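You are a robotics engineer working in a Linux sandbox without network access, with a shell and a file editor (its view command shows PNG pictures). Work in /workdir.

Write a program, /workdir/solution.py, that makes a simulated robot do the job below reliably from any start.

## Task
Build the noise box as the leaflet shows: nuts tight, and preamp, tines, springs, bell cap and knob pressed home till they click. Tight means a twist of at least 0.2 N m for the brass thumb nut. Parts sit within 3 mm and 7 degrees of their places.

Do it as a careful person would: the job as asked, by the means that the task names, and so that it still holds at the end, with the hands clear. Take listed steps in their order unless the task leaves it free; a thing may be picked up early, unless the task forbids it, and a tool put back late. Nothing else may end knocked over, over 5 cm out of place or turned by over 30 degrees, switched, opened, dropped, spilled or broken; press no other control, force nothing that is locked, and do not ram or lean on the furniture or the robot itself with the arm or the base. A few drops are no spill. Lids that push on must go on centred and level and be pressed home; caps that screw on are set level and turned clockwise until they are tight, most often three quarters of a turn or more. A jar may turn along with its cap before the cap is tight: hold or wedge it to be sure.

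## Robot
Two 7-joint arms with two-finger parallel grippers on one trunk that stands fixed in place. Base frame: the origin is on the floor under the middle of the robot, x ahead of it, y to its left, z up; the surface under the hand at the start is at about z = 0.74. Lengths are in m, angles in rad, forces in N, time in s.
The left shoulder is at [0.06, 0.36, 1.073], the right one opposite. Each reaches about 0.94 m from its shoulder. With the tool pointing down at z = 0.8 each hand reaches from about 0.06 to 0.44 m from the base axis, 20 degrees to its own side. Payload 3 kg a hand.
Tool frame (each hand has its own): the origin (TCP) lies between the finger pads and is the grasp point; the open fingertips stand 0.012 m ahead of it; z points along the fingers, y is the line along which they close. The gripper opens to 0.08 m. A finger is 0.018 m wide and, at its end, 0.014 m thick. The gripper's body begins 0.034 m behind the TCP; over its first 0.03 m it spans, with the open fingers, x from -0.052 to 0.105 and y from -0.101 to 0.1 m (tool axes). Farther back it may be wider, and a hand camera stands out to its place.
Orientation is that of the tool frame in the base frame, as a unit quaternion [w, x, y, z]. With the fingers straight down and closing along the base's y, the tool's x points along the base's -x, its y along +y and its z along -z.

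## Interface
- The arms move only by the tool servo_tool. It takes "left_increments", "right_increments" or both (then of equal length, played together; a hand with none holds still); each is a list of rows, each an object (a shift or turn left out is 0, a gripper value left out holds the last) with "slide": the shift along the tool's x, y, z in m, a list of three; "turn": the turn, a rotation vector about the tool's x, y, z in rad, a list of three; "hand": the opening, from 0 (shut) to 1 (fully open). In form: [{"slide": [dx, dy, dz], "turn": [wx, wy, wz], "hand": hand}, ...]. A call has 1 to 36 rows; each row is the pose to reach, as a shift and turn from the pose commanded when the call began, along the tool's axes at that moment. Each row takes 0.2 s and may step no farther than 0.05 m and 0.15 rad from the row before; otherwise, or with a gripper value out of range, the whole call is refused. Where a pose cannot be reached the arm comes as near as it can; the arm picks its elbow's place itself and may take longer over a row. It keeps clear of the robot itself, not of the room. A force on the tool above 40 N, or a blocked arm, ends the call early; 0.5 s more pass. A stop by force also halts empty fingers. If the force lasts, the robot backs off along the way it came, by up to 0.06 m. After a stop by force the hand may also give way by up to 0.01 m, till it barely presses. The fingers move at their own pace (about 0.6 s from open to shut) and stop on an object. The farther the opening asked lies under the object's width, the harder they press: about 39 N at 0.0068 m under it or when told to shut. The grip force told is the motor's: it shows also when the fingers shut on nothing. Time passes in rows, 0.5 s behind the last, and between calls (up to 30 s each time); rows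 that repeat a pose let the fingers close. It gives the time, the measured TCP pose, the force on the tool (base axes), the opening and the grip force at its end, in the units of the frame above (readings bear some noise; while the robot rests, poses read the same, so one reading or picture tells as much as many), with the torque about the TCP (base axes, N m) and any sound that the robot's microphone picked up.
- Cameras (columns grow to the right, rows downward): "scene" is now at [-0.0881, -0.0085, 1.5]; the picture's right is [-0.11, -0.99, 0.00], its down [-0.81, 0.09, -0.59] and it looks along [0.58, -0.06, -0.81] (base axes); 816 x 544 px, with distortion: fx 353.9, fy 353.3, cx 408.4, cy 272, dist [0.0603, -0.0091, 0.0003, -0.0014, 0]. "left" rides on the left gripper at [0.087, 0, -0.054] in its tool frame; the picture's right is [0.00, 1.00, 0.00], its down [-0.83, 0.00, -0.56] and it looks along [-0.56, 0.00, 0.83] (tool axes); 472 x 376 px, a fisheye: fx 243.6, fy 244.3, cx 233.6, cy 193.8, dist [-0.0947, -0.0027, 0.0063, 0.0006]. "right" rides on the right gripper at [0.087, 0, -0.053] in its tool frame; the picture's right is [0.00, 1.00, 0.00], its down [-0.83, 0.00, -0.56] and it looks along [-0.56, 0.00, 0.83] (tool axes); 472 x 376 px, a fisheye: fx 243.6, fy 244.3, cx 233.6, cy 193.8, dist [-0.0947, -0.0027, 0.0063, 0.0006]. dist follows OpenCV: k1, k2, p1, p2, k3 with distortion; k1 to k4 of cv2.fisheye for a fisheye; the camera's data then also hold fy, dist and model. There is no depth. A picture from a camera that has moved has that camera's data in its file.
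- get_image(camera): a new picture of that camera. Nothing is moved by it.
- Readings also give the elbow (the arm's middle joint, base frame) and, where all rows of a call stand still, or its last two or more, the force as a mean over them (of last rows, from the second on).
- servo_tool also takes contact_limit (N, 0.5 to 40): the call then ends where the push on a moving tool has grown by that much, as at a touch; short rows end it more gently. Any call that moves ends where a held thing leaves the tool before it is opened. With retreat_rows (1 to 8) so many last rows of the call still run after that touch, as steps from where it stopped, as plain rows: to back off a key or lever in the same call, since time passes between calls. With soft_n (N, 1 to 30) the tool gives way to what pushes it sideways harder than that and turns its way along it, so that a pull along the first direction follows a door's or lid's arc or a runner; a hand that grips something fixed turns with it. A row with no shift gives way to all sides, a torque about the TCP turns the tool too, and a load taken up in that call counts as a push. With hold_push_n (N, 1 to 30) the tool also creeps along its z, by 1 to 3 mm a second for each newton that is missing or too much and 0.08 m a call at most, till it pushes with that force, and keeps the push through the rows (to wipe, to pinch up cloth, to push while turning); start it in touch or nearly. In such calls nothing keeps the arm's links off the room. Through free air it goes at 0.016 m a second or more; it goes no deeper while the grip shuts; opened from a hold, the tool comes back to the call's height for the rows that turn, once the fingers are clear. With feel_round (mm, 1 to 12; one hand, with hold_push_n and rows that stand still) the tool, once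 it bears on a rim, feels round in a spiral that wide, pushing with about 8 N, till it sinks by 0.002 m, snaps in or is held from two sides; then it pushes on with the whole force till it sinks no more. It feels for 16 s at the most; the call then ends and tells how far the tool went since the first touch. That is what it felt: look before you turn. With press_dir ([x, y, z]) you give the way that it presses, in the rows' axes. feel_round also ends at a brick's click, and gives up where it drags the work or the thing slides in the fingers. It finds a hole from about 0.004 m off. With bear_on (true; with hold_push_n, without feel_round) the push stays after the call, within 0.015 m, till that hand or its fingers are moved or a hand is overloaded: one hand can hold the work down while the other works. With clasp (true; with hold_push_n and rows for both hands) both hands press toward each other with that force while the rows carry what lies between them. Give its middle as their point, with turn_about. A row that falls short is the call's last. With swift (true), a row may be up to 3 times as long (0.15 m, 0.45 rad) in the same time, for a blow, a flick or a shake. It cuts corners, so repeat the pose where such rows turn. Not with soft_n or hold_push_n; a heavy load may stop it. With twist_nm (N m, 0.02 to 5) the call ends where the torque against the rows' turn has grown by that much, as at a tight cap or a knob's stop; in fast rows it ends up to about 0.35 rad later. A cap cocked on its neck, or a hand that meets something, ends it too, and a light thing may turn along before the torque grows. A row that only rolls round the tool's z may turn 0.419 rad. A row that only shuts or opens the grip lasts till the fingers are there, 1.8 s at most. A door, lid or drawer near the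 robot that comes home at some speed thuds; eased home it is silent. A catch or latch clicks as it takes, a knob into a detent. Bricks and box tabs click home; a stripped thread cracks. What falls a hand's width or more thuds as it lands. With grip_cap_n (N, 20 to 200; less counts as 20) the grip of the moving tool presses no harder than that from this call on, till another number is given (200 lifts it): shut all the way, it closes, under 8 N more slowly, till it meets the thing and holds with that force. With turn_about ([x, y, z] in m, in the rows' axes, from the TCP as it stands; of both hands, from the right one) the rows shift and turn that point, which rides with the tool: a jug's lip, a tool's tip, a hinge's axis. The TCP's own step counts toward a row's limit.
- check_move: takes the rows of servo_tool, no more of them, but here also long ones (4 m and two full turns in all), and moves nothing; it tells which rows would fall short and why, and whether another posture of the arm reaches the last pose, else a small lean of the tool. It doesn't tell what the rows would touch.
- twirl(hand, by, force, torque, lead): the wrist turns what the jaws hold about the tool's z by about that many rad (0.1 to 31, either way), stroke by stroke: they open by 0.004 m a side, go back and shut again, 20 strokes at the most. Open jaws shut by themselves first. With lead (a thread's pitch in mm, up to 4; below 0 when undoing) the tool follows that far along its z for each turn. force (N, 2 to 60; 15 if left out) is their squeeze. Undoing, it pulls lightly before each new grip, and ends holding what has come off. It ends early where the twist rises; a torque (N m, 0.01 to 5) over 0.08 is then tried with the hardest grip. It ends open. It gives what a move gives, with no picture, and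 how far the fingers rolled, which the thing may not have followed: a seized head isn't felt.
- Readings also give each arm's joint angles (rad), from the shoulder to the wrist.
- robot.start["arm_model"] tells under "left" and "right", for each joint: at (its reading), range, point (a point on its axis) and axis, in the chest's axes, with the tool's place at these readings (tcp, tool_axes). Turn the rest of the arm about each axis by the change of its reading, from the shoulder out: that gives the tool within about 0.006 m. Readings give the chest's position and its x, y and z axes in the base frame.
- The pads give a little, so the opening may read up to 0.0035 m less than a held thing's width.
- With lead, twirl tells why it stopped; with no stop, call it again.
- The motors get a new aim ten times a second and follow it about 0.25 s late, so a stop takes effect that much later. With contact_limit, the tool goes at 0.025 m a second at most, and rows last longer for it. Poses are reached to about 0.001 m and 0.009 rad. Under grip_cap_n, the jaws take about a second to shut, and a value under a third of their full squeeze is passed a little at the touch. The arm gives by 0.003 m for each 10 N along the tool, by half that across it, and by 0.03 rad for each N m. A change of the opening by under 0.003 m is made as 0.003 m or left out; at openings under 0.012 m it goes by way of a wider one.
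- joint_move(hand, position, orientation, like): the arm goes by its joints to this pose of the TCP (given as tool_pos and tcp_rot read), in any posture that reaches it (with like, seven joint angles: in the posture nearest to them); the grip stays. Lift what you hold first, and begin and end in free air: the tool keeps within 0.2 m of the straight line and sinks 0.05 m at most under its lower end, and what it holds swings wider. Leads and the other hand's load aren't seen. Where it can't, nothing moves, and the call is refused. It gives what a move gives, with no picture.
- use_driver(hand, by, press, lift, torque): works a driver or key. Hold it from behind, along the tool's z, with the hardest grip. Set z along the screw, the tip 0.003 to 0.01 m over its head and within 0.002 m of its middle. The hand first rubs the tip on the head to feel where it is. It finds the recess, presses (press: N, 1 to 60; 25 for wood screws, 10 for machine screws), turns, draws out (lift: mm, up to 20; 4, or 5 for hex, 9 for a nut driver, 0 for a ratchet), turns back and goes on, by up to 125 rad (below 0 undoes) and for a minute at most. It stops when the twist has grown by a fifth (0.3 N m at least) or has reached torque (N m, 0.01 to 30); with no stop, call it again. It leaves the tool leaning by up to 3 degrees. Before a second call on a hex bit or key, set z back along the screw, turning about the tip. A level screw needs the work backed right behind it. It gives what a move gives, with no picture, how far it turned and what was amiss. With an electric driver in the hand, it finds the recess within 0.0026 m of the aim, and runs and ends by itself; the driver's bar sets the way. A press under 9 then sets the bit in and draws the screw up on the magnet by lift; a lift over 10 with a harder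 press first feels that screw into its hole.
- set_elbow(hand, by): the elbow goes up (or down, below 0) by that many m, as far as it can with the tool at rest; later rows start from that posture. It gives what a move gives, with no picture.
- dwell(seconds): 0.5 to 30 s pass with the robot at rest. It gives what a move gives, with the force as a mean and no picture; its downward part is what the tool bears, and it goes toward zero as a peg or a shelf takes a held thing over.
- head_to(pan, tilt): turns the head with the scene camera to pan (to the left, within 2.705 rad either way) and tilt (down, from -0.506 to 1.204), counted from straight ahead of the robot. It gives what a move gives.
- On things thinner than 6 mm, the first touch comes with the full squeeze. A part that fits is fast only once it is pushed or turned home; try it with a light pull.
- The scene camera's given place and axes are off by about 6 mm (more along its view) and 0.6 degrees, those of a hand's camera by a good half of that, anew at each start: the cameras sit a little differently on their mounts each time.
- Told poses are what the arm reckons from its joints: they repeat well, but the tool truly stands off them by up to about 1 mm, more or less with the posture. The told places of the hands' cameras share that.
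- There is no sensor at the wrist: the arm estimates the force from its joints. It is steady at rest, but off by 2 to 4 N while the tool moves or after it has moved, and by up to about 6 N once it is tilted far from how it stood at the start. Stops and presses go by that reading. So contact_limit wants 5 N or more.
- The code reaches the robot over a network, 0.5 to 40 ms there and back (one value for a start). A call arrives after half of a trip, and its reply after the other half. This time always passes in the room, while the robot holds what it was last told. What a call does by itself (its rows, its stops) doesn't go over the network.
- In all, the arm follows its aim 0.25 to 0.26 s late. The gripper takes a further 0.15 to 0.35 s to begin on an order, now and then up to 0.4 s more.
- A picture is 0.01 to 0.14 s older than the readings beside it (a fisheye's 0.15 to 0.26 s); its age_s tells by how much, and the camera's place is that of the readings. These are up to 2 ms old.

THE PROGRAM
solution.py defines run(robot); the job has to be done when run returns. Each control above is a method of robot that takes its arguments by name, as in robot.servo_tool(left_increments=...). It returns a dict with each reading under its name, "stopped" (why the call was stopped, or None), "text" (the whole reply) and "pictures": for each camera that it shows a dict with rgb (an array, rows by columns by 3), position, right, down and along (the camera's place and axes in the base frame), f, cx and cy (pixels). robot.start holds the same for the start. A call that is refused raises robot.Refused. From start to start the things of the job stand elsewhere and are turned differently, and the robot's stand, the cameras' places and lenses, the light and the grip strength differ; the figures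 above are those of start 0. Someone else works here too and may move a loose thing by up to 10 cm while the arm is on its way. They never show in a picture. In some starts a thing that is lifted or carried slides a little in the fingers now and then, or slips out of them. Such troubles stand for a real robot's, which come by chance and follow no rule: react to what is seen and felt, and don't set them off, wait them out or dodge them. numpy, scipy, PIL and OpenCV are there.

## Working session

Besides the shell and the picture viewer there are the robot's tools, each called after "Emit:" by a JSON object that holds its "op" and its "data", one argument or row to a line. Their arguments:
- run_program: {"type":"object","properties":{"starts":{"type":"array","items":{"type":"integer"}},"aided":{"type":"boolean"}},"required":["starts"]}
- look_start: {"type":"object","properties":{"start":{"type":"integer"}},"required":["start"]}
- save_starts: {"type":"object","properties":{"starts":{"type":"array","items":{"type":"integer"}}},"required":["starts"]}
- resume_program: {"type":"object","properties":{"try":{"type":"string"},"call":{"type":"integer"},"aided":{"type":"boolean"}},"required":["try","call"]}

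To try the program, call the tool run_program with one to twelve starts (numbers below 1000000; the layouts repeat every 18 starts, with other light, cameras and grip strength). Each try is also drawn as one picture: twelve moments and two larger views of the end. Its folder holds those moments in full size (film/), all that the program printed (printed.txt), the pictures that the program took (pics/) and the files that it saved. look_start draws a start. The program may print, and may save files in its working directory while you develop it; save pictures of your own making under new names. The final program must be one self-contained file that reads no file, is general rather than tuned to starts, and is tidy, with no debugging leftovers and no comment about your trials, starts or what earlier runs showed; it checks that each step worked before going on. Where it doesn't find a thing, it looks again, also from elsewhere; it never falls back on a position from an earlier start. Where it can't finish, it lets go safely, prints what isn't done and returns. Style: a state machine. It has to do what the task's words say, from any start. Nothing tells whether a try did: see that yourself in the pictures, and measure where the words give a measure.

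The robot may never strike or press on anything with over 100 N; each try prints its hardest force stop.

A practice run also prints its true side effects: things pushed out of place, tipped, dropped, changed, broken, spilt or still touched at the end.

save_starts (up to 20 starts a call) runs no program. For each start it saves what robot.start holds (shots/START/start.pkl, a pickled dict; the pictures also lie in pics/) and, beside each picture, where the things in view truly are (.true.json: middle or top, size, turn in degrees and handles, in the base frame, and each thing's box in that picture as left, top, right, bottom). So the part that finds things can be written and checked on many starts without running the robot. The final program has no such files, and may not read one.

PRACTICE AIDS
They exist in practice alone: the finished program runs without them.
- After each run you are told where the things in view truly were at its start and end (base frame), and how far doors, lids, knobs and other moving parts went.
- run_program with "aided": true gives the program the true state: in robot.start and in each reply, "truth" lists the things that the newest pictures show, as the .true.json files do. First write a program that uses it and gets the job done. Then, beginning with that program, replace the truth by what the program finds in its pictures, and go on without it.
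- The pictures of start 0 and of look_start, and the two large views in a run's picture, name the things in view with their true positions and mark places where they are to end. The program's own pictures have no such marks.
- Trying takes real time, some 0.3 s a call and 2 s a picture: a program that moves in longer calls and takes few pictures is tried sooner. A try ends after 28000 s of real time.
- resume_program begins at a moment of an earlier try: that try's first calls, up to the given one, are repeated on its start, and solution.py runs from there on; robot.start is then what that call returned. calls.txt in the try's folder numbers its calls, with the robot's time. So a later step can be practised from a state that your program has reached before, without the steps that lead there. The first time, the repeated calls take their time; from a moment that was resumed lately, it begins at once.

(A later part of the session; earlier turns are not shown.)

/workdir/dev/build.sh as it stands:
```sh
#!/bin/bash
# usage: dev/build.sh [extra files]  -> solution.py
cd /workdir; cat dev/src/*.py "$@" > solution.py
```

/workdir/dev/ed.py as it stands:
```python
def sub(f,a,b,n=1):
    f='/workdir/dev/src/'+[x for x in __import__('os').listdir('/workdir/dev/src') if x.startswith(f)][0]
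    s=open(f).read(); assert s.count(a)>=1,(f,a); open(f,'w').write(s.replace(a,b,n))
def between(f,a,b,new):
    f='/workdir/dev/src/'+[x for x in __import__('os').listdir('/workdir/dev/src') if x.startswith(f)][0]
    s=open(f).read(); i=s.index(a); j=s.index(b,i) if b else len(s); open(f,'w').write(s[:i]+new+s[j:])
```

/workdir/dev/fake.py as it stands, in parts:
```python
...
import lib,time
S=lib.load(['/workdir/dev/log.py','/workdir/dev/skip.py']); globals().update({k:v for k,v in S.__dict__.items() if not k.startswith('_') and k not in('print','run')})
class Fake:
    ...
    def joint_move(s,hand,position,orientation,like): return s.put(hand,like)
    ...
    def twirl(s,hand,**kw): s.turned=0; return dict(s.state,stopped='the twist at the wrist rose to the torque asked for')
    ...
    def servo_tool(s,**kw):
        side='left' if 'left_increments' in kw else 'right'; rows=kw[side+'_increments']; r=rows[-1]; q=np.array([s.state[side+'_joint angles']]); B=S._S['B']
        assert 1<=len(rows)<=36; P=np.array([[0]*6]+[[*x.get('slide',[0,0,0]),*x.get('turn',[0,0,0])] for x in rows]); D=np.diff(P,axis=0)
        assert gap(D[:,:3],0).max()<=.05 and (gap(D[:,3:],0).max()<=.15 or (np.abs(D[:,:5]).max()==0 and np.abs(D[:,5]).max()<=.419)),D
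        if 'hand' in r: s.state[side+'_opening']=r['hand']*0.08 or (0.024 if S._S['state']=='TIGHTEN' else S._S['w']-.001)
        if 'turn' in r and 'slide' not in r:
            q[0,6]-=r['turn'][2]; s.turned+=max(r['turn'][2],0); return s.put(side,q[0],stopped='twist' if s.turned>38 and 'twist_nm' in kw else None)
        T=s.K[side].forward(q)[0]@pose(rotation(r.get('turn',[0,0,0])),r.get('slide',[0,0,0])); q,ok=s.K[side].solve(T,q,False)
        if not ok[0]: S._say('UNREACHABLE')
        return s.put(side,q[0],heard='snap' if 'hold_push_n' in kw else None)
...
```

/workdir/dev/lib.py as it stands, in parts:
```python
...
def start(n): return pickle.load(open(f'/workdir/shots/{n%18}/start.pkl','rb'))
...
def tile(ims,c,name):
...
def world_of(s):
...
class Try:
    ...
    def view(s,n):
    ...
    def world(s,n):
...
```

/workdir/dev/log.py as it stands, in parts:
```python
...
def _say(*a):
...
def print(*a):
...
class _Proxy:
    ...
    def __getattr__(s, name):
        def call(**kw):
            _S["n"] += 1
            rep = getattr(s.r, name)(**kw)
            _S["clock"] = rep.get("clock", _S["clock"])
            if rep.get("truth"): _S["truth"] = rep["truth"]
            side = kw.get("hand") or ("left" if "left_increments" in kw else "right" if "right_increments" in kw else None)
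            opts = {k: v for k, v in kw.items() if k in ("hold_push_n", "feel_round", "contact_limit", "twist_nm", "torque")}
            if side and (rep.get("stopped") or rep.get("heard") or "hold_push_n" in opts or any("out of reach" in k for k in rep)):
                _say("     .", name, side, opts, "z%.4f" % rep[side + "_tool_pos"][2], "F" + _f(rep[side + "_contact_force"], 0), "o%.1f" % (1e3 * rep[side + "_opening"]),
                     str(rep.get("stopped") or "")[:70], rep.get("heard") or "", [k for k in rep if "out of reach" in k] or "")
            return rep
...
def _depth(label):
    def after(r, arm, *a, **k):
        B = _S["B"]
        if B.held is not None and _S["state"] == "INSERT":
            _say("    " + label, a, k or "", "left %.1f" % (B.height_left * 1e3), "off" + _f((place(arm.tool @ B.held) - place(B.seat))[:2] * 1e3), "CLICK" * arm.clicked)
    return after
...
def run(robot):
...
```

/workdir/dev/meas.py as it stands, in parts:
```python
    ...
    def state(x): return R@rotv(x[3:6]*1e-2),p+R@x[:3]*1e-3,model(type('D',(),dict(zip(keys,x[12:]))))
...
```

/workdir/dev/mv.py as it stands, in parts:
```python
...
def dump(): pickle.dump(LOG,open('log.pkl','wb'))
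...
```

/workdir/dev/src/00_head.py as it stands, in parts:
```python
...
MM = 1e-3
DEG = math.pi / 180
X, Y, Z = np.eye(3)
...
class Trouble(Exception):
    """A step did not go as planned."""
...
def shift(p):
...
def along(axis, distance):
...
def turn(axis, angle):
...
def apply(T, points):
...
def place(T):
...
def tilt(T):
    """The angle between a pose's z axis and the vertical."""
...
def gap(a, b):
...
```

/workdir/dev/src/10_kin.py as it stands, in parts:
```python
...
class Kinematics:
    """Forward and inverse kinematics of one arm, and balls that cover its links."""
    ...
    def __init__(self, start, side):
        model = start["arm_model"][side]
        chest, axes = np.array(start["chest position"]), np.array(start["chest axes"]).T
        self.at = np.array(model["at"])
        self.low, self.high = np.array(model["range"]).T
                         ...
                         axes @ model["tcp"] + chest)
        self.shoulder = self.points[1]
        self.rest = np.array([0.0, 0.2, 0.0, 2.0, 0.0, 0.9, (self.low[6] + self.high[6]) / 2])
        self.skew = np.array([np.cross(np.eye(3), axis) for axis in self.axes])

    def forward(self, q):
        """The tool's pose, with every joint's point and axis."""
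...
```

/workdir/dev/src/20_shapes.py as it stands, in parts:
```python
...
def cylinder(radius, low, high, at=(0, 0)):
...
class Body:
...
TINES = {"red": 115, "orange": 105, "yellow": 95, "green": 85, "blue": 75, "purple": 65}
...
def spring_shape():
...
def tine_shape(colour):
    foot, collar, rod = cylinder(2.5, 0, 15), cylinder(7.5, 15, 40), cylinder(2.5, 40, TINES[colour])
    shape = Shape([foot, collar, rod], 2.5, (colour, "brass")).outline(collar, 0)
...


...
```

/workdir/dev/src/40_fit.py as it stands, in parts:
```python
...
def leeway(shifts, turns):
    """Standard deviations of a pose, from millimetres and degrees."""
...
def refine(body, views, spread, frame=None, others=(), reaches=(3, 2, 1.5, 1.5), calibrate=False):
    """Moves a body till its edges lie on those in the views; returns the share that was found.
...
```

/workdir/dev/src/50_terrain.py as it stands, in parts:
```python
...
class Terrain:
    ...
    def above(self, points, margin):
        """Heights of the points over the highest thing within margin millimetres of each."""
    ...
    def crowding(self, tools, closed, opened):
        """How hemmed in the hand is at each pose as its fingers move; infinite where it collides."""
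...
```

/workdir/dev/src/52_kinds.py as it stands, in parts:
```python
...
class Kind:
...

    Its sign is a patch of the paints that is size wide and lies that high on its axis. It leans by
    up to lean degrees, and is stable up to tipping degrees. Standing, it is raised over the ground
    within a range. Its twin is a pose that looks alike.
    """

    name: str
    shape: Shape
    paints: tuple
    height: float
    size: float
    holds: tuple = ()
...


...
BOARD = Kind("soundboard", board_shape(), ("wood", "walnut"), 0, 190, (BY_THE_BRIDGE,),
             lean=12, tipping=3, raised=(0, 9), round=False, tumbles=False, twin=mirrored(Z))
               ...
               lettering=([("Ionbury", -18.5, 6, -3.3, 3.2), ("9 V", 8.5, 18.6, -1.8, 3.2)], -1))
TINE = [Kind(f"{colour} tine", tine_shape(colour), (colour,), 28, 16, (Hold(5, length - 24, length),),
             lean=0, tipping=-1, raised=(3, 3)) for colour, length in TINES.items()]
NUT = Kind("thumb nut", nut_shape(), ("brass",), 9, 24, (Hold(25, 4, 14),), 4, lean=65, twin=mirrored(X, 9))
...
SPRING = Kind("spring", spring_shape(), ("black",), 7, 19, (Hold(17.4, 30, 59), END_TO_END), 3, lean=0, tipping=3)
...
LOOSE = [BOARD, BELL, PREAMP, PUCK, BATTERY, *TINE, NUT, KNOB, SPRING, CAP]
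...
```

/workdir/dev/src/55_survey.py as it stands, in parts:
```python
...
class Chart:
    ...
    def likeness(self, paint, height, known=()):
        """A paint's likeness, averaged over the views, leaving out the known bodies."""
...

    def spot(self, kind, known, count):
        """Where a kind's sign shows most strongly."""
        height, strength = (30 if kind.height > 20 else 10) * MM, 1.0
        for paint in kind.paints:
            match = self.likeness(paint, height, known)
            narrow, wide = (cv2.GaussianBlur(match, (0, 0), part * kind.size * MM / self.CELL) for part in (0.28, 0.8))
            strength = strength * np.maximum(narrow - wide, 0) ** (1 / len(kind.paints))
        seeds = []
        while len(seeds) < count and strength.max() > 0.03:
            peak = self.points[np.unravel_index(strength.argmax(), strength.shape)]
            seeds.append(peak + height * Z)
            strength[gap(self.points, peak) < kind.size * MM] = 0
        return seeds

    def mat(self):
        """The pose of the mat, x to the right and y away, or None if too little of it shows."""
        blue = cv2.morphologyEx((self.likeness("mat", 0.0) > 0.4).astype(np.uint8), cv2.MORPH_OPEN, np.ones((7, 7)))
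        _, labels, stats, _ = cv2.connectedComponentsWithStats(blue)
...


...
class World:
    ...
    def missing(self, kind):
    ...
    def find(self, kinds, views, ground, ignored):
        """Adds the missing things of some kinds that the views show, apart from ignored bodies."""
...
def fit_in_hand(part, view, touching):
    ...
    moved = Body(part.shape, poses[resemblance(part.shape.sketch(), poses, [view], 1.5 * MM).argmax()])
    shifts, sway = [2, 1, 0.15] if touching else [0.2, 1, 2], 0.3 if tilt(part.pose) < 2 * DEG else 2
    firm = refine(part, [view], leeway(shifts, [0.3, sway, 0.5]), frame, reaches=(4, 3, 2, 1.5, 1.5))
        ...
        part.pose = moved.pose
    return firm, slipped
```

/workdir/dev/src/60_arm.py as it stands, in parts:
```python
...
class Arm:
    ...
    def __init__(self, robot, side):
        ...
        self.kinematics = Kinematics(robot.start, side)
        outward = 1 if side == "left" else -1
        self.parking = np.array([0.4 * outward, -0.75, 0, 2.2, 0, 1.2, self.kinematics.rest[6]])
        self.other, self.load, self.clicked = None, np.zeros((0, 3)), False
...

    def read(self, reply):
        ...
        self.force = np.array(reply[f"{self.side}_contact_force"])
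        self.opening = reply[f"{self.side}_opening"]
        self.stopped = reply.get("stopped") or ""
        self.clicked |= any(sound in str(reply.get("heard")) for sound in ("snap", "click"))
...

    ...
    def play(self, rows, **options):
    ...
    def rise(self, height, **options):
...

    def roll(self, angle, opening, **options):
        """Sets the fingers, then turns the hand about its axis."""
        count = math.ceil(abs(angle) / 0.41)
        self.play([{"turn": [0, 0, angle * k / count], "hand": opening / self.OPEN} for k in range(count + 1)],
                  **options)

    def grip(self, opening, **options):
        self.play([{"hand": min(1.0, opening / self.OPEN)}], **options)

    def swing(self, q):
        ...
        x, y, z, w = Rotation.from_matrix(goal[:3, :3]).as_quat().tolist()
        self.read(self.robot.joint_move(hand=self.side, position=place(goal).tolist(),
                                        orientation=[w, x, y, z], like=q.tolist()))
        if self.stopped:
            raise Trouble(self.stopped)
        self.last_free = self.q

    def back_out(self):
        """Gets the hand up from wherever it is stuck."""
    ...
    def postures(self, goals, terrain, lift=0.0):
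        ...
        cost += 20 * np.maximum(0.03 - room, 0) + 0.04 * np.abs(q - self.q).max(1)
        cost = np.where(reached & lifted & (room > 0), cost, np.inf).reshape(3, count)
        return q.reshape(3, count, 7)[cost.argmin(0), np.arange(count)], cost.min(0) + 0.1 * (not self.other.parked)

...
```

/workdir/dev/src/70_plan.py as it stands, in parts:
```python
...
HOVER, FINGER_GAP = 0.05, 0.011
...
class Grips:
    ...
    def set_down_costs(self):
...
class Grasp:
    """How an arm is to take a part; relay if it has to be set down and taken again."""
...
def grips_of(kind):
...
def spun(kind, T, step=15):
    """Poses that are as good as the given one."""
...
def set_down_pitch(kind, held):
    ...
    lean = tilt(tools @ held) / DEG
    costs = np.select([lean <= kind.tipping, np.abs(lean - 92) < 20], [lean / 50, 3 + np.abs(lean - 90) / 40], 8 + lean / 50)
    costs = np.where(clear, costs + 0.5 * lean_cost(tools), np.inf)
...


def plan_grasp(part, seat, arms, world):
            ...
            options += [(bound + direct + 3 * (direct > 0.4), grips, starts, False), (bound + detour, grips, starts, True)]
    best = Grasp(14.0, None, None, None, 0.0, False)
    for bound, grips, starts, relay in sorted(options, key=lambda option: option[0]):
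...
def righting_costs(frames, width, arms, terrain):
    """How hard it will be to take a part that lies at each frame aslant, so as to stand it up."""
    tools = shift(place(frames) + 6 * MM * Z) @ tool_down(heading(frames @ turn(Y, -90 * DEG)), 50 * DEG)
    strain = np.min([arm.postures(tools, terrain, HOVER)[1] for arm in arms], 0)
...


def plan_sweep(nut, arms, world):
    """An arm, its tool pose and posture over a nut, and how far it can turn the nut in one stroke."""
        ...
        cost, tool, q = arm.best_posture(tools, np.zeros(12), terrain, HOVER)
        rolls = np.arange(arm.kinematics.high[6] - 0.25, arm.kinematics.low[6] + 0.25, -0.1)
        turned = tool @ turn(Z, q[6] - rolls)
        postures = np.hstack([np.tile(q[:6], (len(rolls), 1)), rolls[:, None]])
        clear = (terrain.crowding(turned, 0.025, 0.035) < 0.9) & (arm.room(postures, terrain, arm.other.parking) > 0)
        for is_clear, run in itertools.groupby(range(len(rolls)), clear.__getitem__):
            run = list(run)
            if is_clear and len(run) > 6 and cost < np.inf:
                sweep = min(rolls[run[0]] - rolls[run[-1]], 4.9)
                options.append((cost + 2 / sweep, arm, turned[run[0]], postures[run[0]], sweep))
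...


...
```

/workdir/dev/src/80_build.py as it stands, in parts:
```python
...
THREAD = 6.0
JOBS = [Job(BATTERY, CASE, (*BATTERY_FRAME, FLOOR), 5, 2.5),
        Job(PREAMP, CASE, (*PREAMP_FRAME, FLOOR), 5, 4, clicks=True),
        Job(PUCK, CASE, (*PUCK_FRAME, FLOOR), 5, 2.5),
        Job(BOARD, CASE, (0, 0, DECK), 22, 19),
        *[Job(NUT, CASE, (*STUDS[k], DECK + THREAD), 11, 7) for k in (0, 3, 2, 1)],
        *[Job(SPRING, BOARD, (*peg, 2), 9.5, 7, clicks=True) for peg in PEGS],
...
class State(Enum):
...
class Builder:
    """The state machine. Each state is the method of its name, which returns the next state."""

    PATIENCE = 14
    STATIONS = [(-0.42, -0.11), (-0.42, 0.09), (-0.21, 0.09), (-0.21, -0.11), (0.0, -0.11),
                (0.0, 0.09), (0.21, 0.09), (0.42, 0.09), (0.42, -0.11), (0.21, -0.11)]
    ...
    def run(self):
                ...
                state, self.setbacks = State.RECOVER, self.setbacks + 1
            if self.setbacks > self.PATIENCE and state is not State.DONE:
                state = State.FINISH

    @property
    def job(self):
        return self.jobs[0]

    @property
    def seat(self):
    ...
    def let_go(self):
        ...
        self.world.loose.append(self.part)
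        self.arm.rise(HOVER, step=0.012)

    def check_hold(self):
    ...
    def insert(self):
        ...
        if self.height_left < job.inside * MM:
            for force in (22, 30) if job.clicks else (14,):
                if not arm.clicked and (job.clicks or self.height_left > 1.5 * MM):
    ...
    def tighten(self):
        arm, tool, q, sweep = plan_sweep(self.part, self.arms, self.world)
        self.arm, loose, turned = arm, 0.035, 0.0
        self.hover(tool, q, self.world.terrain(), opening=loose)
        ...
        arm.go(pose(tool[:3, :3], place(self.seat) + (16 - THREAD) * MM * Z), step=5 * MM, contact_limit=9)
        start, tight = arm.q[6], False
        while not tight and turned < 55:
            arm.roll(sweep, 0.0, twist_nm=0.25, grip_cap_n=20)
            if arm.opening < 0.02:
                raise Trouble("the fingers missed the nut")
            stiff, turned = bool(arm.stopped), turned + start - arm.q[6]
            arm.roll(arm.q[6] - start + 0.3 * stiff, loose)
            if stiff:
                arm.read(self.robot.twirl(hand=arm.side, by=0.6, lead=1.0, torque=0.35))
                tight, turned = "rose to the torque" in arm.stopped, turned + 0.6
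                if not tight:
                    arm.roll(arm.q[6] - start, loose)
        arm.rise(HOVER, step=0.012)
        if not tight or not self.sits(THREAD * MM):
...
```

```bash
cd /workdir; python - <<'E'
import sys; sys.path.insert(0,'dev')
from ed import *
# sweep direction
sub('70','''        rolls = np.arange(arm.kinematics.high[6] - 0.25, arm.kinematics.low[6] + 0.25, -0.1)
        turned = tool @ turn(Z, q[6] - rolls)
''','''        rolls = np.arange(arm.kinematics.low[6] + 0.3, arm.kinematics.high[6] - 0.3, 0.1)
        turned = tool @ turn(Z, rolls - q[6])
''')
sub('70','rolls[run[0]] - rolls[run[-1]], 4.9','rolls[run[-1]] - rolls[run[0]], 4.9')
between('80','        start, tight = arm.q[6], False','        arm.rise(HOVER, step=0.012)\n        if not tight','''        start, tight = arm.q[6], False
        for _ in range(math.ceil(THREAD * math.tau / sweep * 1.4)):
            arm.roll(sweep, 0.0, twist_nm=0.25, grip_cap_n=20)
            if arm.opening < 0.02:
                raise Trouble("the fingers missed the nut")
            if arm.stopped:
                arm.roll(min(start + 0.3 - arm.q[6], 0), loose)
                arm.read(self.robot.twirl(hand=arm.side, by=0.6, lead=1.0, torque=0.35))
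                tight = "rose to the torque" in arm.stopped
            if tight:
                break
            arm.roll(start - arm.q[6], loose)
''')
sub('80','self.arm, loose, turned = arm, 0.035, 0.0','self.arm, loose = arm, 0.035')
between('60','        count = math.ceil(abs(angle) / 0.41)','    def grip(','''        count = math.ceil(abs(angle) / 0.41)
        turns = [{"turn": [0, 0, angle * (k + 1) / count]} for k in range(count)]
        self.play([{"hand": opening / self.OPEN}] + turns, **options)
        if self.short:
            raise Trouble(f"the {self.side} hand cannot turn that far")

''')
# refused postures
sub('60','''        self.read(self.robot.joint_move(hand=self.side, position=place(goal).tolist(),
                                        orientation=[w, x, y, z], like=q.tolist()))
''','''        try:
            self.read(self.robot.joint_move(hand=self.side, position=place(goal).tolist(),
                                            orientation=[w, x, y, z], like=q.tolist()))
        except self.robot.Refused:
            self.refused.append(q)
            raise
''')
sub('60','''        outward = 1 if side == "left" else -1
        self.parking = np.array([0.4 * outward,''','''        self.outward, self.refused = 1 if side == "left" else -1, []
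        self.parking = np.array([0.4 * self.outward,''')
sub('60','''        cost = np.where(reached & lifted''','''        cost += 2.5 * np.maximum(-self.outward * goals[:, 1, 3] - 0.15, 0)
        cost += sum(1.5 * (np.abs(q - refused)[:, :6].max(1) < 0.4) for refused in self.refused)
        cost = np.where(reached & lifted''')
# relay costs
sub('70','[lean / 50, 3 + np.abs(lean - 90) / 40], 8 + lean / 50)','[lean / 50, 6 + np.abs(lean - 90) / 40], 10 + lean / 50)')
sub('70','Grasp(14.0,','Grasp(18.0,')
# in-hand fit
between('55','    shifts, sway = [2, 1, 0.15]','    return firm, slipped','''    shifts, sway = [2, 1, 0.15] if touching else [0.8, 1, 0.8], 0.3 if tilt(part.pose) < 2 * DEG else 2
    firm = refine(part, [view], leeway(shifts, [0.3, sway, 0.5]), frame, reaches=(5, 4, 3, 2, 1.5, 1.5))
    slipped = refine(moved, [view], leeway(shifts, [0.3, 2, 0.5]), frame, reaches=(4, 3, 2, 1.5, 1.5))
    if slipped > firm + 0.2:
        part.pose = moved.pose
''')
sub('20','foot, collar, rod = cylinder(2.5, 0, 15), cylinder(7.5, 15, 40), cylinder(2.5, 40, TINES[colour])','foot, collar, rod = cylinder(2.3, 0, 15), cylinder(7.3, 15, 40), cylinder(2.3, 40, TINES[colour])')
# signs
between('55','    def spot(self, kind, known, count):','    def mat(self):','''    def spot(self, kind, known, count):
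        """Where a kind's signs show most strongly."""
        seeds = []
        for *paints, height in kind.signs:
            strength = 1.0
            for paint in paints:
                match = self.likeness(paint, height * MM, known)
                narrow, wide = (cv2.GaussianBlur(match, (0, 0), k * kind.size * MM / self.CELL) for k in (0.28, 0.8))
                strength = strength * np.maximum(narrow - wide, 0) ** (1 / len(paints))
            for rank in range(count):
                if strength.max() > 0.03:
                    peak = self.points[np.unravel_index(strength.argmax(), strength.shape)]
                    seeds.append((rank, peak + kind.height * MM * Z))
                    strength[gap(self.points, peak) < kind.size * MM] = 0
        return [seed for _, seed in sorted(seeds, key=lambda pair: pair[0])]

''')
sub('52','''    Its sign is a patch of the paints that is size wide and lies that high on its axis. It leans by
    up to lean degrees, and is stable up to tipping degrees. Standing, it is raised over the ground
    within a range. Its twin is a pose that looks alike.
''','''    A sign is a patch of some paints, size wide and seen at some height over the ground; it marks
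    the point that lies height up the thing's axis. The thing leans by up to lean degrees, and is
    stable up to tipping degrees. Standing, it is raised over the ground within a range. Its twin is
    a pose that looks alike.
''')
sub('52','    paints: tuple\n','    signs: list\n')
import re
f='/workdir/dev/src/52_kinds.py'; s=open(f).read()
s=re.sub(r'\), \(("[a-z]+"(?:, "[a-z]+")?),?\), (\d+), (\d+),',lambda m:'), [(%s, %d)], %s, %s,'%(m[1],30 if int(m[2])>20 else 10,m[2],m[3]),s)
s=s.replace('tine_shape(colour), (colour,), 28','tine_shape(colour), [(colour, 30)], 28').replace('spring_shape(), [("black", 10)]','spring_shape(), [("black", 10), ("steel", 30)]')
open(f,'w').write(s)
# presses, time limit
sub('80','for force in (22, 30) if job.clicks else (14,):','for force in (22, 30, 30) if job.clicks else (14,):')
sub('80','            if self.setbacks > self.PATIENCE and state is not State.DONE:','''            late = max(arm.clock for arm in self.arms) > self.TIME_LIMIT
            if (self.setbacks > self.PATIENCE or late) and state is not State.DONE:''')
sub('80','    PATIENCE = 14\n','    PATIENCE, TIME_LIMIT = 14, 3600\n')
sub('60','''        self.opening = reply[f"{self.side}_opening"]
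''','''        self.opening, self.clock = reply[f"{self.side}_opening"], reply["clock"]
''')
E
grep -n "Kind(" dev/src/52_kinds.py | cut -c1-130
cat > dev/skip.py <<'E'
DEV_SKIP = 4
Builder.TIME_LIMIT = 1900
E
python - <<'E'
f='/workdir/dev/log.py'; s=open(f).read()
s=s.replace('''            rep = getattr(s.r, name)(**kw)
''','''            if _S["clock"] > Builder.TIME_LIMIT + 200 or _S["n"] > 3000: raise RuntimeError("watchdog")
            rep = getattr(s.r, name)(**kw)
''').replace('''_say("    " + label, a, k or "",''','''_say("    " + label, "%.3g" % a[0], k or "",''')
open(f,'w').write(s)
f='/workdir/dev/fake.py'; s=open(f).read()
s=s.replace("q[0,6]-=r['turn'][2];","q[0,6]+=r['turn'][2]; assert s.K[side].low[6]<q[0,6]<s.K[side].high[6];").replace("if 'hand' in r: s.state[side+'_opening']=r['hand']*0.08","r=dict(r,hand=rows[0]['hand']) if 'hand' in rows[0] else r\n        if 'hand' in r: s.state[side+'_opening']=r['hand']*0.08")
open(f,'w').write(s)
E
export OMP_NUM_THREADS=1 OPENBLAS_NUM_THREADS=1; cd dev; (timeout 400 python fake.py 117 2>&1 | tail -5) & python t_surv2.py spring 016_start199 016_start203 016_start207 016_start212 016_start200 016_start211 | grep -v "m0\.[0-8]"; wait;  grep  '==\|!!\|grasp\|UNRE\|sweep' /tmp/fake/log.txt | cut -c13- | tail -60 | tr '\n' '|' | tr -s ' '
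```

```text
52:CASE = Kind("case", case_shape(), [("walnut", 30)], 25, 150, lean=0, round=False, tumbles=False, twin=mirrored(Z))
53:BOARD = Kind("soundboard", board_shape(), [("wood", "walnut", 10)], 0, 190, (BY_THE_BRIDGE,),
55:BELL = Kind("bell", bell_shape(), [("copper", 10)], 12, 44, (Hold(47.8, 0, 16),), lean=35)
56:PREAMP = Kind("preamp", preamp_shape(), [("green", 10)], 12, 36,
59:PUCK = Kind("microphone puck", puck_shape(), [("teal", 10)], 14, 44, (Hold(36, 0, 23),))
60:BATTERY = Kind("battery", battery_shape(), [("black", "yellow", 10)], 12, 44,
63:TINE = [Kind(f"{colour} tine", tine_shape(colour), [(colour, 30)], 28, 16, (Hold(5, length - 24, length),),
65:NUT = Kind("thumb nut", nut_shape(), [("brass", 10)], 9, 24, (Hold(25, 4, 14),), 4, lean=65, twin=mirrored(X, 9))
66:KNOB = Kind("knob", plain_shape(12, 17, "black"), [("black", 10)], 10, 24, (Hold(24, 0, 15),), twin=mirrored(X, 8.5))
67:SPRING = Kind("spring", spring_shape(), [("black", 10), ("steel", 30)], 7, 19, (Hold(17.4, 30, 59), END_TO_END), 3, lean=0, tip
68:CAP = Kind("bell cap", plain_shape(8, 14, "white"), [("white", 10)], 8, 16, (Hold(16, 0, 12),), twin=mirrored(X, 7))
016_start199 10 [(array([444., 134.,   0.]), 92), (array([243.,  29.,  29.]), 0), (array([301.,  29.,  29.]), 0)]
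    seed [435. 157.  -2.] m1.61 t91 [42, 45] [('spring', 92, 1)]
    seed [300.  29.   7.] m1.75 t0 [45, 42, 39] [('spring', 0, 1)]
    seed [243.  29.   7.] m1.66 t0 [45, 36, 42] [('spring', 0, 1)]
  missing [0] 2s
016_start203 10 [(array([ 107., -141.,   10.]), 92), (array([243.,  30.,  29.]), 0), (array([301.,  30.,  29.]), 0)]
    seed [ 105. -165.   -2.] m1.59 t96 [16, 47, 13] [('spring', 92, 2)]
    seed [300.  29.   7.] m1.71 t0 [56, 53, 47] [('spring', 0, 1)]
    seed [243.  29.   7.] m1.67 t0 [56, 47, 53] [('spring', 0, 1)]
    seed [293.  29.   7.] m1.07 t0 [59, 16] [('spring', 0, 0)]
    seed [ -15. -168.   -2.] m1.11 t90 [16, 13, 47] [(' block', 20, 55)]
    seed [248.  19.   7.] m1.24 t0 [47, 53, 50] [('spring', 0, 1)]
    seed [ 352. -168.   -2.] m1.01 t109 [50, 47, 16] [('r bell', 0, 32)]
    seed [ -88. -168.   -2.] m1.20 t108 [16, 13, 4] [(' block', 20, 50)]
    seed [ 215. -163.   -2.] m1.01 t74 [47, 50, 16] [('mb nut', 0, 46)]
  missing [0] 10s
016_start207 10 [(array([411., 193.,   1.]), 92), (array([243.,  30.,  29.]), 0), (array([301.,  30.,  29.]), 0)]
    seed [435. 182.  -2.] m1.27 t90 [49, 52] [('spring', 92, 4)]
    seed [243.  29.   7.] m1.70 t0 [52, 43, 49] [('spring', 0, 1)]
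    seed [300.  29.   7.] m1.70 t0 [52, 49, 43] [('spring', 0, 1)]
    seed [-415.   -5.   -2.] m0.92 t94 [4, 13, 16] []
    seed [ -45. -168.   -2.] m0.95 t110 [16, 13, 43] [('r bell', 18, 64)]
  missing [0] 6s
016_start212 10 [(array([391., 192.,  -0.]), 92), (array([243.,  30.,  29.]), 0), (array([301.,  30.,  29.]), 0)]
    seed [385. 217.  -2.] m1.60 t92 [53, 56, 59] [('spring', 92, 1)]
    seed [300.  29.   7.] m1.70 t0 [56, 53, 47] [('spring', 0, 1)]
    seed [245.  29.   7.] m1.67 t0 [56, 47, 53] [('spring', 0, 1)]
  missing [0] 2s
016_start200 10 [(array([433., 122.,  -0.]), 92), (array([244.,  31.,  29.]), 0), (array([302.,  31.,  29.]), 0)]
    seed [442. 145.  -2.] m1.51 t91 [49, 52, 46] [('spring', 92, 1)]
    seed [300.  29.   7.] m1.84 t0 [52, 49, 43] [('spring', 0, 1)]
    seed [248.  22.   7.] m1.84 t0 [52, 43, 49] [('spring', 0, 1)]
    seed [ 227. -168.   -2.] m0.99 t111 [43, 46] [('r bell', 0, 31)]
    seed [ -45. -165.   -2.] m1.03 t97 [16, 13, 43] [('mb nut', 0, 24)]
    seed [ -95. -168.   -2.] m0.97 t105 [16, 13, 4] [('mb nut', 0, 25)]
    seed [445. 125.  -2.] m1.48 t92 [49, 46, 52] [('spring', 92, 1)]
    seed [ 247. -165.   -2.] m0.97 t106 [43, 46, 16] []
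    seed [  15. -165.   -2.] m1.03 t116 [16, 43, 13] [(' block', 0, 42)]
  missing [0] 7s
016_start211 10 [(array([373.,  28.,  10.]), 92), (array([243.,  29.,  29.]), 0), (array([301.,  29.,  29.]), 0)]
    seed [380.  49.   7.] m1.53 t92 [41, 38, 44] [('spring', 92, 2)]
    seed [243.  29.   7.] m1.77 t0 [44, 35, 41] [('spring', 0, 1)]
    seed [308.  29.   7.] m1.77 t0 [44, 41, 35] [('spring', 0, 2)]
    seed [ 190. -165.   -2.] m0.95 t107 [35, 15, 38] []
    seed [-190. -168.   -2.] m1.07 t90 [12, 15, 9] [('e puck', 0, 30)]
  missing [0] 5s
left 11 skipped None troubles  cpu 60 mem 174
== 0 battery| grasp left c2.0 w49 lean 0/0 at(0,0,21) |== 1 preamp| grasp right c1.3 w44 lean 14/0 at(0,0,21) |== 2 microphone puck| grasp left c0.3 w36 lean 0/0 at(0,-0,21) |== 3 soundboard| grasp left c0.6 w18 lean 4/0 at(0,10,16) |== 4 thumb nut| grasp left c0.5 w25 lean 0/0 at(0,0,16) | sweep left 4.9|UNREACHABLE|== 5 thumb nut| grasp right c0.7 w25 lean 10/10 at(0,0,18) | sweep right 1.0|== 6 thumb nut| grasp right c1.0 w25 lean 0/0 at(-4,-5,16) | sweep right 4.9|== 7 thumb nut| grasp right c4.2 w25 lean 21/70 at(0,-9,12) RELAY| grasp right c0.5 w25 lean 12/10 at(0,0,18) | sweep right 4.9|== 8 spring| grasp right c0.2 w17 lean 0/0 at(-0,-0,47) |== 9 spring| grasp right c8.9 w59 lean 0/90 at(-8,1,30) RELAY| grasp right c8.6 w17 lean 0/90 at(-9,1,38) RELAY| grasp right c8.5 w17 lean 0/90 at(-9,1,38) RELAY| grasp right c8.5 w17 lean 0/90 at(-9,1,38) RELAY| grasp right c8.5 w17 lean 0/90 at(-9,1,38) RELAY| grasp right c8.5 w17 lean 0/90 at(-9,1,38) RELAY| grasp right c8.5 w17 lean 0/90 at(-9,1,38) RELAY| grasp right c8.5 w17 lean 0/90 at(-9,1,38) RELAY| grasp right c8.5 w17 lean 0/90 at(-9,1,38) RELAY| grasp right c8.5 w17 lean 0/90 at(-9,1,38) RELAY| grasp right c8.5 w17 lean 0/90 at(-9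,1,38) RELAY| grasp right c8.5 w17 lean 0/90 at(-9,1,38) RELAY| grasp right c8.5 w17 lean 0/90 at(-9,1,38) RELAY| grasp right c8.5 w17 lean 0/90 at(-9,1,38) RELAY| grasp right c8.5 w17 lean 0/90 at(-9,1,38) RELAY|!! Not done: spring, spring, red tine, orange tine, yellow tine, green tine, blue tine, purple tine, bell, knob, bell cap|
```

```bash
cd /workdir; python - <<'E'
import sys; sys.path.insert(0,'dev')
from ed import *
sub('55','''                strength = strength * np.maximum(narrow - wide, 0) ** (1 / len(paints))
''','''                patch = cv2.morphologyEx(narrow, cv2.MORPH_TOPHAT, np.ones((kind.size, kind.size), np.uint8))
                strength = strength * np.clip(narrow - wide, 0, patch) ** (1 / len(paints))
''')
E
export OMP_NUM_THREADS=1 OPENBLAS_NUM_THREADS=1; cd dev; python t_surv2.py spring 016_start203 016_start200 016_start211 | grep -v "m0\.[0-8]" & python - <<'E'
from lib import *
W,M=world_of(117)
bench=W.bench
for yaw in (0,):
    P=W.mat@shift([0.1,-0.08,0.0092])@turn(Z,yaw)@turn(Y,92*DEG)@along(Z,-0.03)
    x,y,_=Z@P[:3,:3]; S=P@turn(Z,math.atan2(y,x))
    for g in grips_of(SPRING):
        st=spun(SPRING,S,15); 
        for s in st:
            T=s@g.tools; lean=180-tilt(T[0])/DEG
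            if lean<60 and abs(T[0][2,1])<.05 and g.width<.03:
                c=bench.crowding(T,g.width,g.width+FINGER_GAP); ok=c<np.inf
                print('lean %.0f camz %.2f part %.0f n %d free %d'%(lean,T[0][2,0],180-tilt(g.tools[0])/DEG,len(T),ok.sum()), 'sd',g.set_down_costs[ok].round(1)[:8], (place(g.tools[ok])*1e3).round()[:3].tolist(), 'best low', (bench.above(apply(T,np.array([[-.009,0,.012],[.009,0,.012]])),0).min(1).max()*1e3).round(1))
E
wait
```

```text
lean 58 camz -0.85 part 150 n 16 free 0 sd [] [] best low 4.3
lean 48 camz -0.74 part 140 n 33 free 0 sd [] [] best low 3.5
lean 38 camz -0.62 part 130 n 69 free 0 sd [] [] best low 3.2
lean 28 camz -0.47 part 120 n 97 free 15 sd [6.2 6.2 6.2 6.2 6.2 6.2 6.2 6.2] [[-9.0, 0.0, 30.0], [-9.0, 0.0, 32.0], [-9.0, 0.0, 34.0]] best low 3.4
lean 18 camz -0.31 part 110 n 102 free 16 sd [6.1 6.1 6.1 6.1 6.1 6.1 6.1 6.1] [[-9.0, 0.0, 28.0], [-9.0, 0.0, 30.0], [-9.0, 0.0, 32.0]] best low 4.1
lean 8 camz -0.14 part 100 n 101 free 28 sd [6. 6. 6. 6. 6. 6. 6. 6.] [[-9.0, 0.0, 26.0], [-7.0, 0.0, 28.0], [-9.0, 0.0, 28.0]] best low 5.2
lean 2 camz 0.03 part 90 n 108 free 36 sd [6. 6. 6. 6. 6. 6. 6. 6.] [[-7.0, 0.0, 28.0], [-9.0, 0.0, 28.0], [-7.0, 0.0, 30.0]] best low 6.0
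lean 12 camz 0.21 part 80 n 101 free 20 sd [6. 6. 6. 6. 6. 6. 6. 6.] [[-7.0, 0.0, 30.0], [-9.0, 0.0, 30.0], [-7.0, 0.0, 32.0]] best low 4.6
lean 22 camz 0.37 part 70 n 102 free 16 sd [6.1 6.1 6.1 6.1 6.1 6.1 6.1 6.1] [[-9.0, 0.0, 32.0], [-9.0, 0.0, 34.0], [-9.0, 0.0, 36.0]] best low 3.6
lean 32 camz 0.53 part 60 n 97 free 15 sd [6.2 6.2 6.2 6.2 6.2 6.2 6.2 6.2] [[-9.0, 0.0, 32.0], [-9.0, 0.0, 34.0], [-9.0, 0.0, 36.0]] best low 3.2
lean 42 camz 0.67 part 50 n 95 free 14 sd [6.3 6.3 6.3 6.3 6.3 6.3 6.3 6.3] [[-9.0, 0.0, 34.0], [-9.0, 0.0, 36.0], [-9.0, 0.0, 38.0]] best low 3.1
lean 52 camz 0.79 part 40 n 96 free 13 sd [0.3 0.3 0.3 0.3 0.3 0.3 0.3 0.3] [[-9.0, 0.0, 36.0], [-9.0, 0.0, 38.0], [-9.0, 0.0, 40.0]] best low 3.5
lean 52 camz -0.79 part 40 n 95 free 0 sd [] [] best low 3.5
lean 42 camz -0.67 part 50 n 96 free 0 sd [] [] best low 3.1
lean 32 camz -0.53 part 60 n 99 free 0 sd [] [] best low 3.2
lean 22 camz -0.37 part 70 n 102 free 16 sd [6.1 6.1 6.1 6.1 6.1 6.1 6.1 6.1] [[9.0, 0.0, 32.0], [9.0, 0.0, 34.0], [9.0, 0.0, 36.0]] best low 3.6
lean 12 camz -0.21 part 80 n 101 free 20 sd [6. 6. 6. 6. 6. 6. 6. 6.] [[7.0, 0.0, 30.0], [9.0, 0.0, 30.0], [7.0, 0.0, 32.0]] best low 4.6
lean 2 camz -0.03 part 90 n 108 free 36 sd [6. 6. 6. 6. 6. 6. 6. 6.] [[7.0, 0.0, 28.0], [9.0, 0.0, 28.0], [7.0, 0.0, 30.0]] best low 6.0
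lean 8 camz 0.14 part 100 n 101 free 28 sd [6. 6. 6. 6. 6. 6. 6. 6.] [[9.0, 0.0, 26.0], [7.0, 0.0, 28.0], [9.0, 0.0, 28.0]] best low 5.2
lean 18 camz 0.31 part 110 n 102 free 16 sd [6.1 6.1 6.1 6.1 6.1 6.1 6.1 6.1] [[9.0, 0.0, 28.0], [9.0, 0.0, 30.0], [9.0, 0.0, 32.0]] best low 4.1
lean 28 camz 0.47 part 120 n 92 free 15 sd [6.2 6.2 6.2 6.2 6.2 6.2 6.2 6.2] [[9.0, 0.0, 30.0], [9.0, 0.0, 32.0], [9.0, 0.0, 34.0]] best low 3.4
lean 38 camz 0.62 part 130 n 64 free 14 sd [6.3 6.3 6.3 6.3 6.3 6.3 6.3 6.3] [[9.0, 0.0, 30.0], [9.0, 0.0, 32.0], [9.0, 0.0, 34.0]] best low 3.2
lean 48 camz 0.74 part 140 n 31 free 13 sd [6.5 6.5 6.5 6.5 6.5 6.5 6.5 6.5] [[9.0, 0.0, 30.0], [9.0, 0.0, 32.0], [9.0, 0.0, 34.0]] best low 3.5
lean 58 camz 0.85 part 150 n 17 free 0 sd [] [] best low 4.3
016_start203 10 [(array([ 107., -141.,   10.]), 92), (array([243.,  30.,  29.]), 0), (array([301.,  30.,  29.]), 0)]
    seed [ 105. -165.   -2.] m1.60 t96 [16, 47, 13] [('spring', 92, 2)]
    seed [300.  29.   7.] m1.72 t0 [56, 53, 47] [('spring', 0, 1)]
    seed [243.  29.   7.] m1.65 t0 [56, 47, 53] [('spring', 0, 1)]
  missing [0] 2s
016_start200 10 [(array([433., 122.,  -0.]), 92), (array([244.,  31.,  29.]), 0), (array([302.,  31.,  29.]), 0)]
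    seed [442. 145.  -2.] m1.48 t91 [49, 52, 46] [('spring', 92, 1)]
    seed [300.  29.   7.] m1.84 t0 [52, 49, 43] [('spring', 0, 1)]
    seed [248.  22.   7.] m1.84 t0 [52, 43, 49] [('spring', 0, 1)]
    seed [ 227. -168.   -2.] m1.05 t112 [43, 46] [('r bell', 0, 29)]
    seed [ -45. -165.   -2.] m1.05 t98 [16, 13, 43] [('mb nut', 0, 30)]
    seed [ -95. -168.   -2.] m1.05 t106 [16, 13, 4] [('mb nut', 0, 22)]
    seed [445. 125.  -2.] m1.51 t91 [49, 46, 52] [('spring', 92, 1)]
    seed [  15. -165.   -2.] m1.05 t113 [16, 43, 13] [(' block', 0, 41)]
  missing [0] 9s
016_start211 10 [(array([373.,  28.,  10.]), 92), (array([243.,  29.,  29.]), 0), (array([301.,  29.,  29.]), 0)]
    seed [380.  49.   7.] m1.51 t92 [41, 38, 44] [('spring', 92, 1)]
    seed [243.  29.   7.] m1.78 t0 [44, 35, 41] [('spring', 0, 1)]
    seed [308.  29.   7.] m1.76 t0 [44, 41, 35] [('spring', 0, 2)]
    seed [-230.  290.   -2.] m0.93 t90 [6, 44] []
    seed [ 210. -165.   -2.] m0.95 t97 [35, 38, 15] [('r bell', 14, 52)]
    seed [-190. -168.   -2.] m1.06 t90 [12, 15, 9] [('e puck', 0, 30)]
  missing [0] 6s
```

```bash
cd /workdir; python - <<'E'
import sys; sys.path.insert(0,'dev')
from ed import *
sub('70','shift(place(frames) + 6 * MM * Z)','shift(place(frames) + 10 * MM * Z)')
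E
export OMP_NUM_THREADS=1 OPENBLAS_NUM_THREADS=1; cd dev; cat > mkworld.py <<'E'
# tmp/worldN.pkl from the survey of a try (parts that it missed are searched again)
from lib import *
for r in sys.argv[1:]:
    t=Try(r); ns=[n for n,x in t.snaps.items() if x['state']=='SURVEY' and n in t.files]; first=min(n for n,x in t.snaps.items() if x['state']!='SURVEY'); W=t.world(first)
    V=[t.view(n) for n in ns]; V=[v for v in V if place(v.pose)[2]>0.749+0.265]; W.find([k for k in LOOSE if W.missing(k)],V,W.bench,[W.case])
    pickle.dump(dict(mat=W.mat,case=W.case.pose,leaflet=W.leaflet.pose,clutter=W.clutter[:1],loose=[(b.kind.name,b.pose) for b in W.loose],mounts={k:t.M[k].offset for k in t.M}),open('/workdir/tmp/world%s.pkl'%r.split('start')[1],'wb'))
    print(r,[k.name for k in LOOSE if W.missing(k)])
E
(python mkworld.py 016_start199 016_start200 016_start203 016_start207 016_start211 016_start212) & timeout 400 python fake.py 117 2>&1 | tail -5; wait;  grep  '==\|!!\|grasp\|UNRE\|sweep' /tmp/fake/log.txt | cut -c13- | tail -60 | tr '\n' '|' | tr -s ' '
```

```text
016_start199 []
016_start200 []
016_start203 []
016_start207 []
016_start211 []
016_start212 []
left 0 skipped ['spring'] troubles 10sea 10sea cpu 53 mem 175
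== 0 battery| grasp left c2.0 w49 lean 0/0 at(0,0,21) |== 1 preamp| grasp right c1.3 w44 lean 14/0 at(0,0,21) |== 2 microphone puck| grasp left c0.3 w36 lean 0/0 at(0,-0,21) |== 3 soundboard| grasp left c0.6 w18 lean 4/0 at(0,10,16) |== 4 thumb nut| grasp left c0.5 w25 lean 0/0 at(0,0,16) | sweep left 4.9|UNREACHABLE|== 5 thumb nut| grasp right c0.7 w25 lean 10/10 at(0,0,18) | sweep right 1.0|== 6 thumb nut| grasp right c1.0 w25 lean 0/0 at(-4,-5,16) | sweep right 4.9|== 7 thumb nut| grasp right c4.2 w25 lean 21/70 at(0,-9,12) RELAY| grasp right c0.5 w25 lean 12/10 at(0,0,18) | sweep right 4.9|== 8 spring| grasp right c0.2 w17 lean 0/0 at(-0,-0,47) |== 9 spring| grasp right c8.9 w59 lean 0/90 at(-8,1,30) RELAY| grasp right c4.1 w17 lean 60/30 at(-9,1,44) |== 10 spring|!! spring, search: it is nowhere in sight|== 10 spring|!! SKIP spring it is nowhere in sight|!! red tine, search: it is nowhere in sight|== 11 red tine| grasp right c0.0 w5 lean 0/0 at(-0,-0,107) |== 12 orange tine| grasp right c0.1 w5 lean 0/0 at(0,0,95) |== 13 yellow tine| grasp right c0.2 w5 lean 0/0 at(0,-0,85) |== 14 green tine| grasp right c0.1 w5 lean 0/0 at(-0,0,81) |== 15 blue tine| grasp right c0.1 w5 lean 0/0 at(-0,-0,71) |== 16 purple tine| grasp right c0.2 w5 lean 0/0 at(0,0,57) |== 17 bell| grasp right c1.1 w48 lean 10/20 at(-3,2,16) |== 18 knob| grasp right c1.5 w24 lean 20/20 at(0,-0,19) |== 19 bell cap| grasp right c1.9 w16 lean 20/20 at(-0,-0,18) |!! The noise box is built.|
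```

```bash
cd /workdir; grep -B6 -A4 UNREACH /tmp/fake/log.txt; export OMP_NUM_THREADS=1 OPENBLAS_NUM_THREADS=1; cd dev; python - <<'E'
from lib import *
class R:
    class Refused(Exception): pass
    def __init__(s,n): s.start=start(n)
for s in (117,199,200,203):
    W,M=world_of(s); B=Builder(R(s)); B.world=W
    for a in B.arms: a.q=a.parking
    W.loose=[b for b in W.loose if b.kind is not BOARD]
    B.jobs=JOBS[3:]; W.fitted.append(Body(BOARD.shape,B.seat,BOARD))
    for k in range(4,8):
        B.jobs=JOBS[k:]; b=Body(NUT.shape,B.seat,NUT); W.fitted.append(b); a,T,q,sw=plan_sweep(b,B.arms,W); print(s,k,a.side,q,'%.1f'%sw,np.abs(a.kinematics.forward(q[None])[0][0]-T).max().round(4),a.kinematics.low[6])
E
```

```text
 214      0     lower 0.017  left -3.0 off(-0.0,0.0) 
 216      0   VERIFY
 218      0     track (1.00) d(0.0,-0.0,0.0) r(0.0,0.0,-0.0) 
 218      0   TIGHTEN
 218      0     sweep left 4.9
 223      0     track (1.00) d(0.0,-0.0,0.0) r(-0.0,-0.0,-0.0) 
 224      0 UNREACHABLE
 239      0      . servo_tool left {'twist_nm': 0.25} z0.8096 F(0,0,0) o24.0 twist  
 241      0      . twirl left {'torque': 0.35} z0.8096 F(0,0,0) o35.0 the twist at the wrist rose to the torque asked for  
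 244      0     track (1.00) d(0.0,-0.0,0.0) r(-0.0,-0.0,-0.0) 
 244      0 == 5 thumb nut
117 4 left [ 0.591  0.606  0.004  1.931 -0.004  0.604 -3.348] 4.9 1.3886 -3.64774
117 5 right [ 0.261  0.659 -0.     1.833  0.     0.65   0.752] 1.0 0.0 -3.64774
117 6 right [ 0.311  0.441 -0.001  2.238  0.001  0.462 -3.348] 4.9 0.0001 -3.64774
117 7 left [ 0.514  0.837 -0.005  1.5    0.005  0.805 -3.348] 4.9 0.568 -3.64774
199 4 right [ 0.492  0.522 -0.005  2.086  0.005  0.534 -3.348] 4.9 0.0002 -3.64774
199 5 right [ 0.105  0.619  0.003  1.905 -0.003  0.617  0.652] 1.1 0.0001 -3.64774
199 6 right [ 0.125  0.402  0.003  2.309 -0.003  0.431 -3.348] 4.9 0.0002 -3.64774
199 7 right [ 0.418  0.745 -0.003  1.67   0.003  0.726 -3.348] 4.9 0.0002 -3.64774
200 4 left [ 0.639  0.516  0.003  2.097 -0.003  0.529 -3.348] 4.9 1.3202 -3.64774
200 5 right [ 0.285  0.552 -0.001  2.03   0.     0.56   0.852] 0.9 0.0001 -3.64774
200 6 right [ 0.344  0.352 -0.002  2.401  0.002  0.389 -3.348] 4.9 0.0001 -3.64774
200 7 left [ 0.54   0.714  0.005  1.727 -0.005  0.7   -3.348] 4.9 1.4577 -3.64774
203 4 left [ 0.759  0.367  0.001  2.374 -0.001  0.401 -3.348] 4.9 1.1372 -3.64774
203 5 left [ 0.863  0.886 -0.002  1.408  0.002  0.848 -1.748] 1.7 1.7224 -3.64774
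203 6 right [ 0.43   0.187 -0.003  2.701  0.002  0.253 -3.348] 4.9 0.0 -3.64774
203 7 left [ 0.629  0.525  0.003  2.08  -0.003  0.536 -3.348] 4.9 1.3329 -3.64774
```

```bash
cd /workdir; python - <<'E'
import sys; sys.path.insert(0,'dev')
from ed import *
sub('10','''        self.shoulder = self.points[1]
''','''        self.shoulder, self.roll_sense = self.points[1], round(self.axes[6] @ self.tool[:3, 2])
''')
between('70','        rolls = np.arange(arm.kinematics.low[6]','        clear = (terrain','''        sense = arm.kinematics.roll_sense
        wrist = np.arange(arm.kinematics.low[6] + 0.3, arm.kinematics.high[6] - 0.3, 0.1)[::sense]
        turned = tool @ turn(Z, sense * (wrist - q[6]))
        postures = np.hstack([np.tile(q[:6], (len(wrist), 1)), wrist[:, None]])
''')
sub('70','range(len(rolls))','range(len(wrist))')
sub('70','min(rolls[run[-1]] - rolls[run[0]], 4.9)','min(abs(wrist[run[-1]] - wrist[run[0]]), 4.9)')
sub('80','start, tight = arm.q[6], False','start, tight = arm.rolled, False')
sub('80','min(start + 0.3 - arm.q[6], 0)','min(start + 0.3 - arm.rolled, 0)')
sub('80','arm.roll(start - arm.q[6], loose)','arm.roll(start - arm.rolled, loose)')
sub('60','''    def roll(self,''','''    @property
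    def rolled(self):
        return self.kinematics.roll_sense * self.q[6]

    def roll(self,''')
f='/workdir/dev/fake.py'; s=open(f).read()
s=s.replace("q[0,6]+=r['turn'][2];","q[0,6]+=r['turn'][2]*s.K[side].roll_sense;"); open(f,'w').write(s)
E
export OMP_NUM_THREADS=1 OPENBLAS_NUM_THREADS=1; cd dev; python -c "
from lib import *
for k in ('left','right'): K=Kinematics(start(0),k); print(K.roll_sense,K.low,K.high,K.axes.round(1).tolist())" & timeout 400 python fake.py 200 2>&1 | tail -5; wait;  grep  '==\|!!\|grasp\|UNRE\|sweep' /tmp/fake/log.txt | cut -c13- | tail -60 | tr '\n' '|' | tr -s ' '
```

```text
-1 [-2.862 -1.728 -2.862  0.105 -2.862 -0.576 -3.648] [2.862 1.728 2.862 3.037 2.862 3.124 2.077] [[0.0, 0.0, -1.0], [0.7, 0.7, 0.0], [-0.2, 0.2, -1.0], [0.7, 0.7, -0.0], [-0.6, 0.6, 0.5], [0.7, 0.7, -0.0], [0.0, 0.0, 1.0]]
1 [-2.862 -1.728 -2.862  0.105 -2.862 -0.576 -3.648] [2.862 1.728 2.862 3.037 2.862 3.124 2.077] [[0.0, 0.0, 1.0], [0.4, 0.9, 0.0], [-0.5, 0.2, 0.8], [0.4, 0.9, 0.0], [0.7, -0.3, -0.6], [0.4, 0.9, -0.0], [-0.0, 0.0, -1.0]]
left 0 skipped None troubles  cpu 57 mem 175
== 0 battery| grasp left c1.1 w49 lean 0/0 at(0,0,21) |== 1 preamp| grasp right c0.8 w30 lean 0/0 at(0,0,21) |== 2 microphone puck| grasp right c0.4 w36 lean 0/0 at(0,0,21) |== 3 soundboard| grasp left c0.7 w18 lean 10/10 at(-0,10,16) |== 4 thumb nut| grasp right c0.3 w25 lean 0/0 at(0,0,16) | sweep right 4.9|== 5 thumb nut| grasp right c0.5 w25 lean 10/10 at(0,0,18) | sweep right 0.9|== 6 thumb nut| grasp right c1.5 w25 lean 10/10 at(0,0,18) | sweep right 4.9|== 7 thumb nut| grasp left c3.8 w25 lean 20/70 at(-9,-2,12) RELAY| grasp right c0.6 w25 lean 12/10 at(0,-0,18) | sweep right 4.9|== 8 spring| grasp right c0.1 w17 lean 0/0 at(0,0,47) |== 9 spring| grasp right c0.2 w17 lean 0/0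 at(0,0,47) |== 10 spring| grasp right c9.2 w59 lean 15/90 at(-4,-11,29) RELAY| grasp right c5.6 w17 lean 50/40 at(-3,-8,42) RELAY| grasp right c0.1 w17 lean 0/0 at(-0,0,47) |== 11 red tine| grasp right c0.1 w5 lean 0/0 at(-0,0,107) |== 12 orange tine| grasp right c0.1 w5 lean 0/0 at(-0,0,95) |== 13 yellow tine| grasp right c0.2 w5 lean 0/0 at(-0,0,85) |== 14 green tine| grasp right c0.1 w5 lean 0/0 at(0,0,81) |== 15 blue tine| grasp right c0.2 w5 lean 0/0 at(0,0,73) |== 16 purple tine| grasp right c0.2 w5 lean 0/0 at(0,0,57) |== 17 bell| grasp right c1.5 w48 lean 20/20 at(1,-3,18) |== 18 knob| grasp right c1.5 w24 lean 20/20 at(-0,-0,19) |== 19 bell cap| grasp right c2.5 w16 lean 10/10 at(-2,3,16) |!! The noise box is built.|
```

```bash
cd /workdir; dev/build.sh dev/log.py dev/skip.py; tail -3 solution.py; free -m
```

```text
    _print("left %d skipped %s troubles %s cpu %.0f mem %d" % (len(B.jobs), _S.get("skipped"), " ".join(_S.get("troubles", []))[:200], _tm.process_time(), _rs.getrusage(0).ru_maxrss // 1024))
DEV_SKIP = 4
Builder.TIME_LIMIT = 1900
               total        used        free      shared  buff/cache   available
Mem:            3984         347        3508          13         357        3637
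Swap:              0           0           0
```

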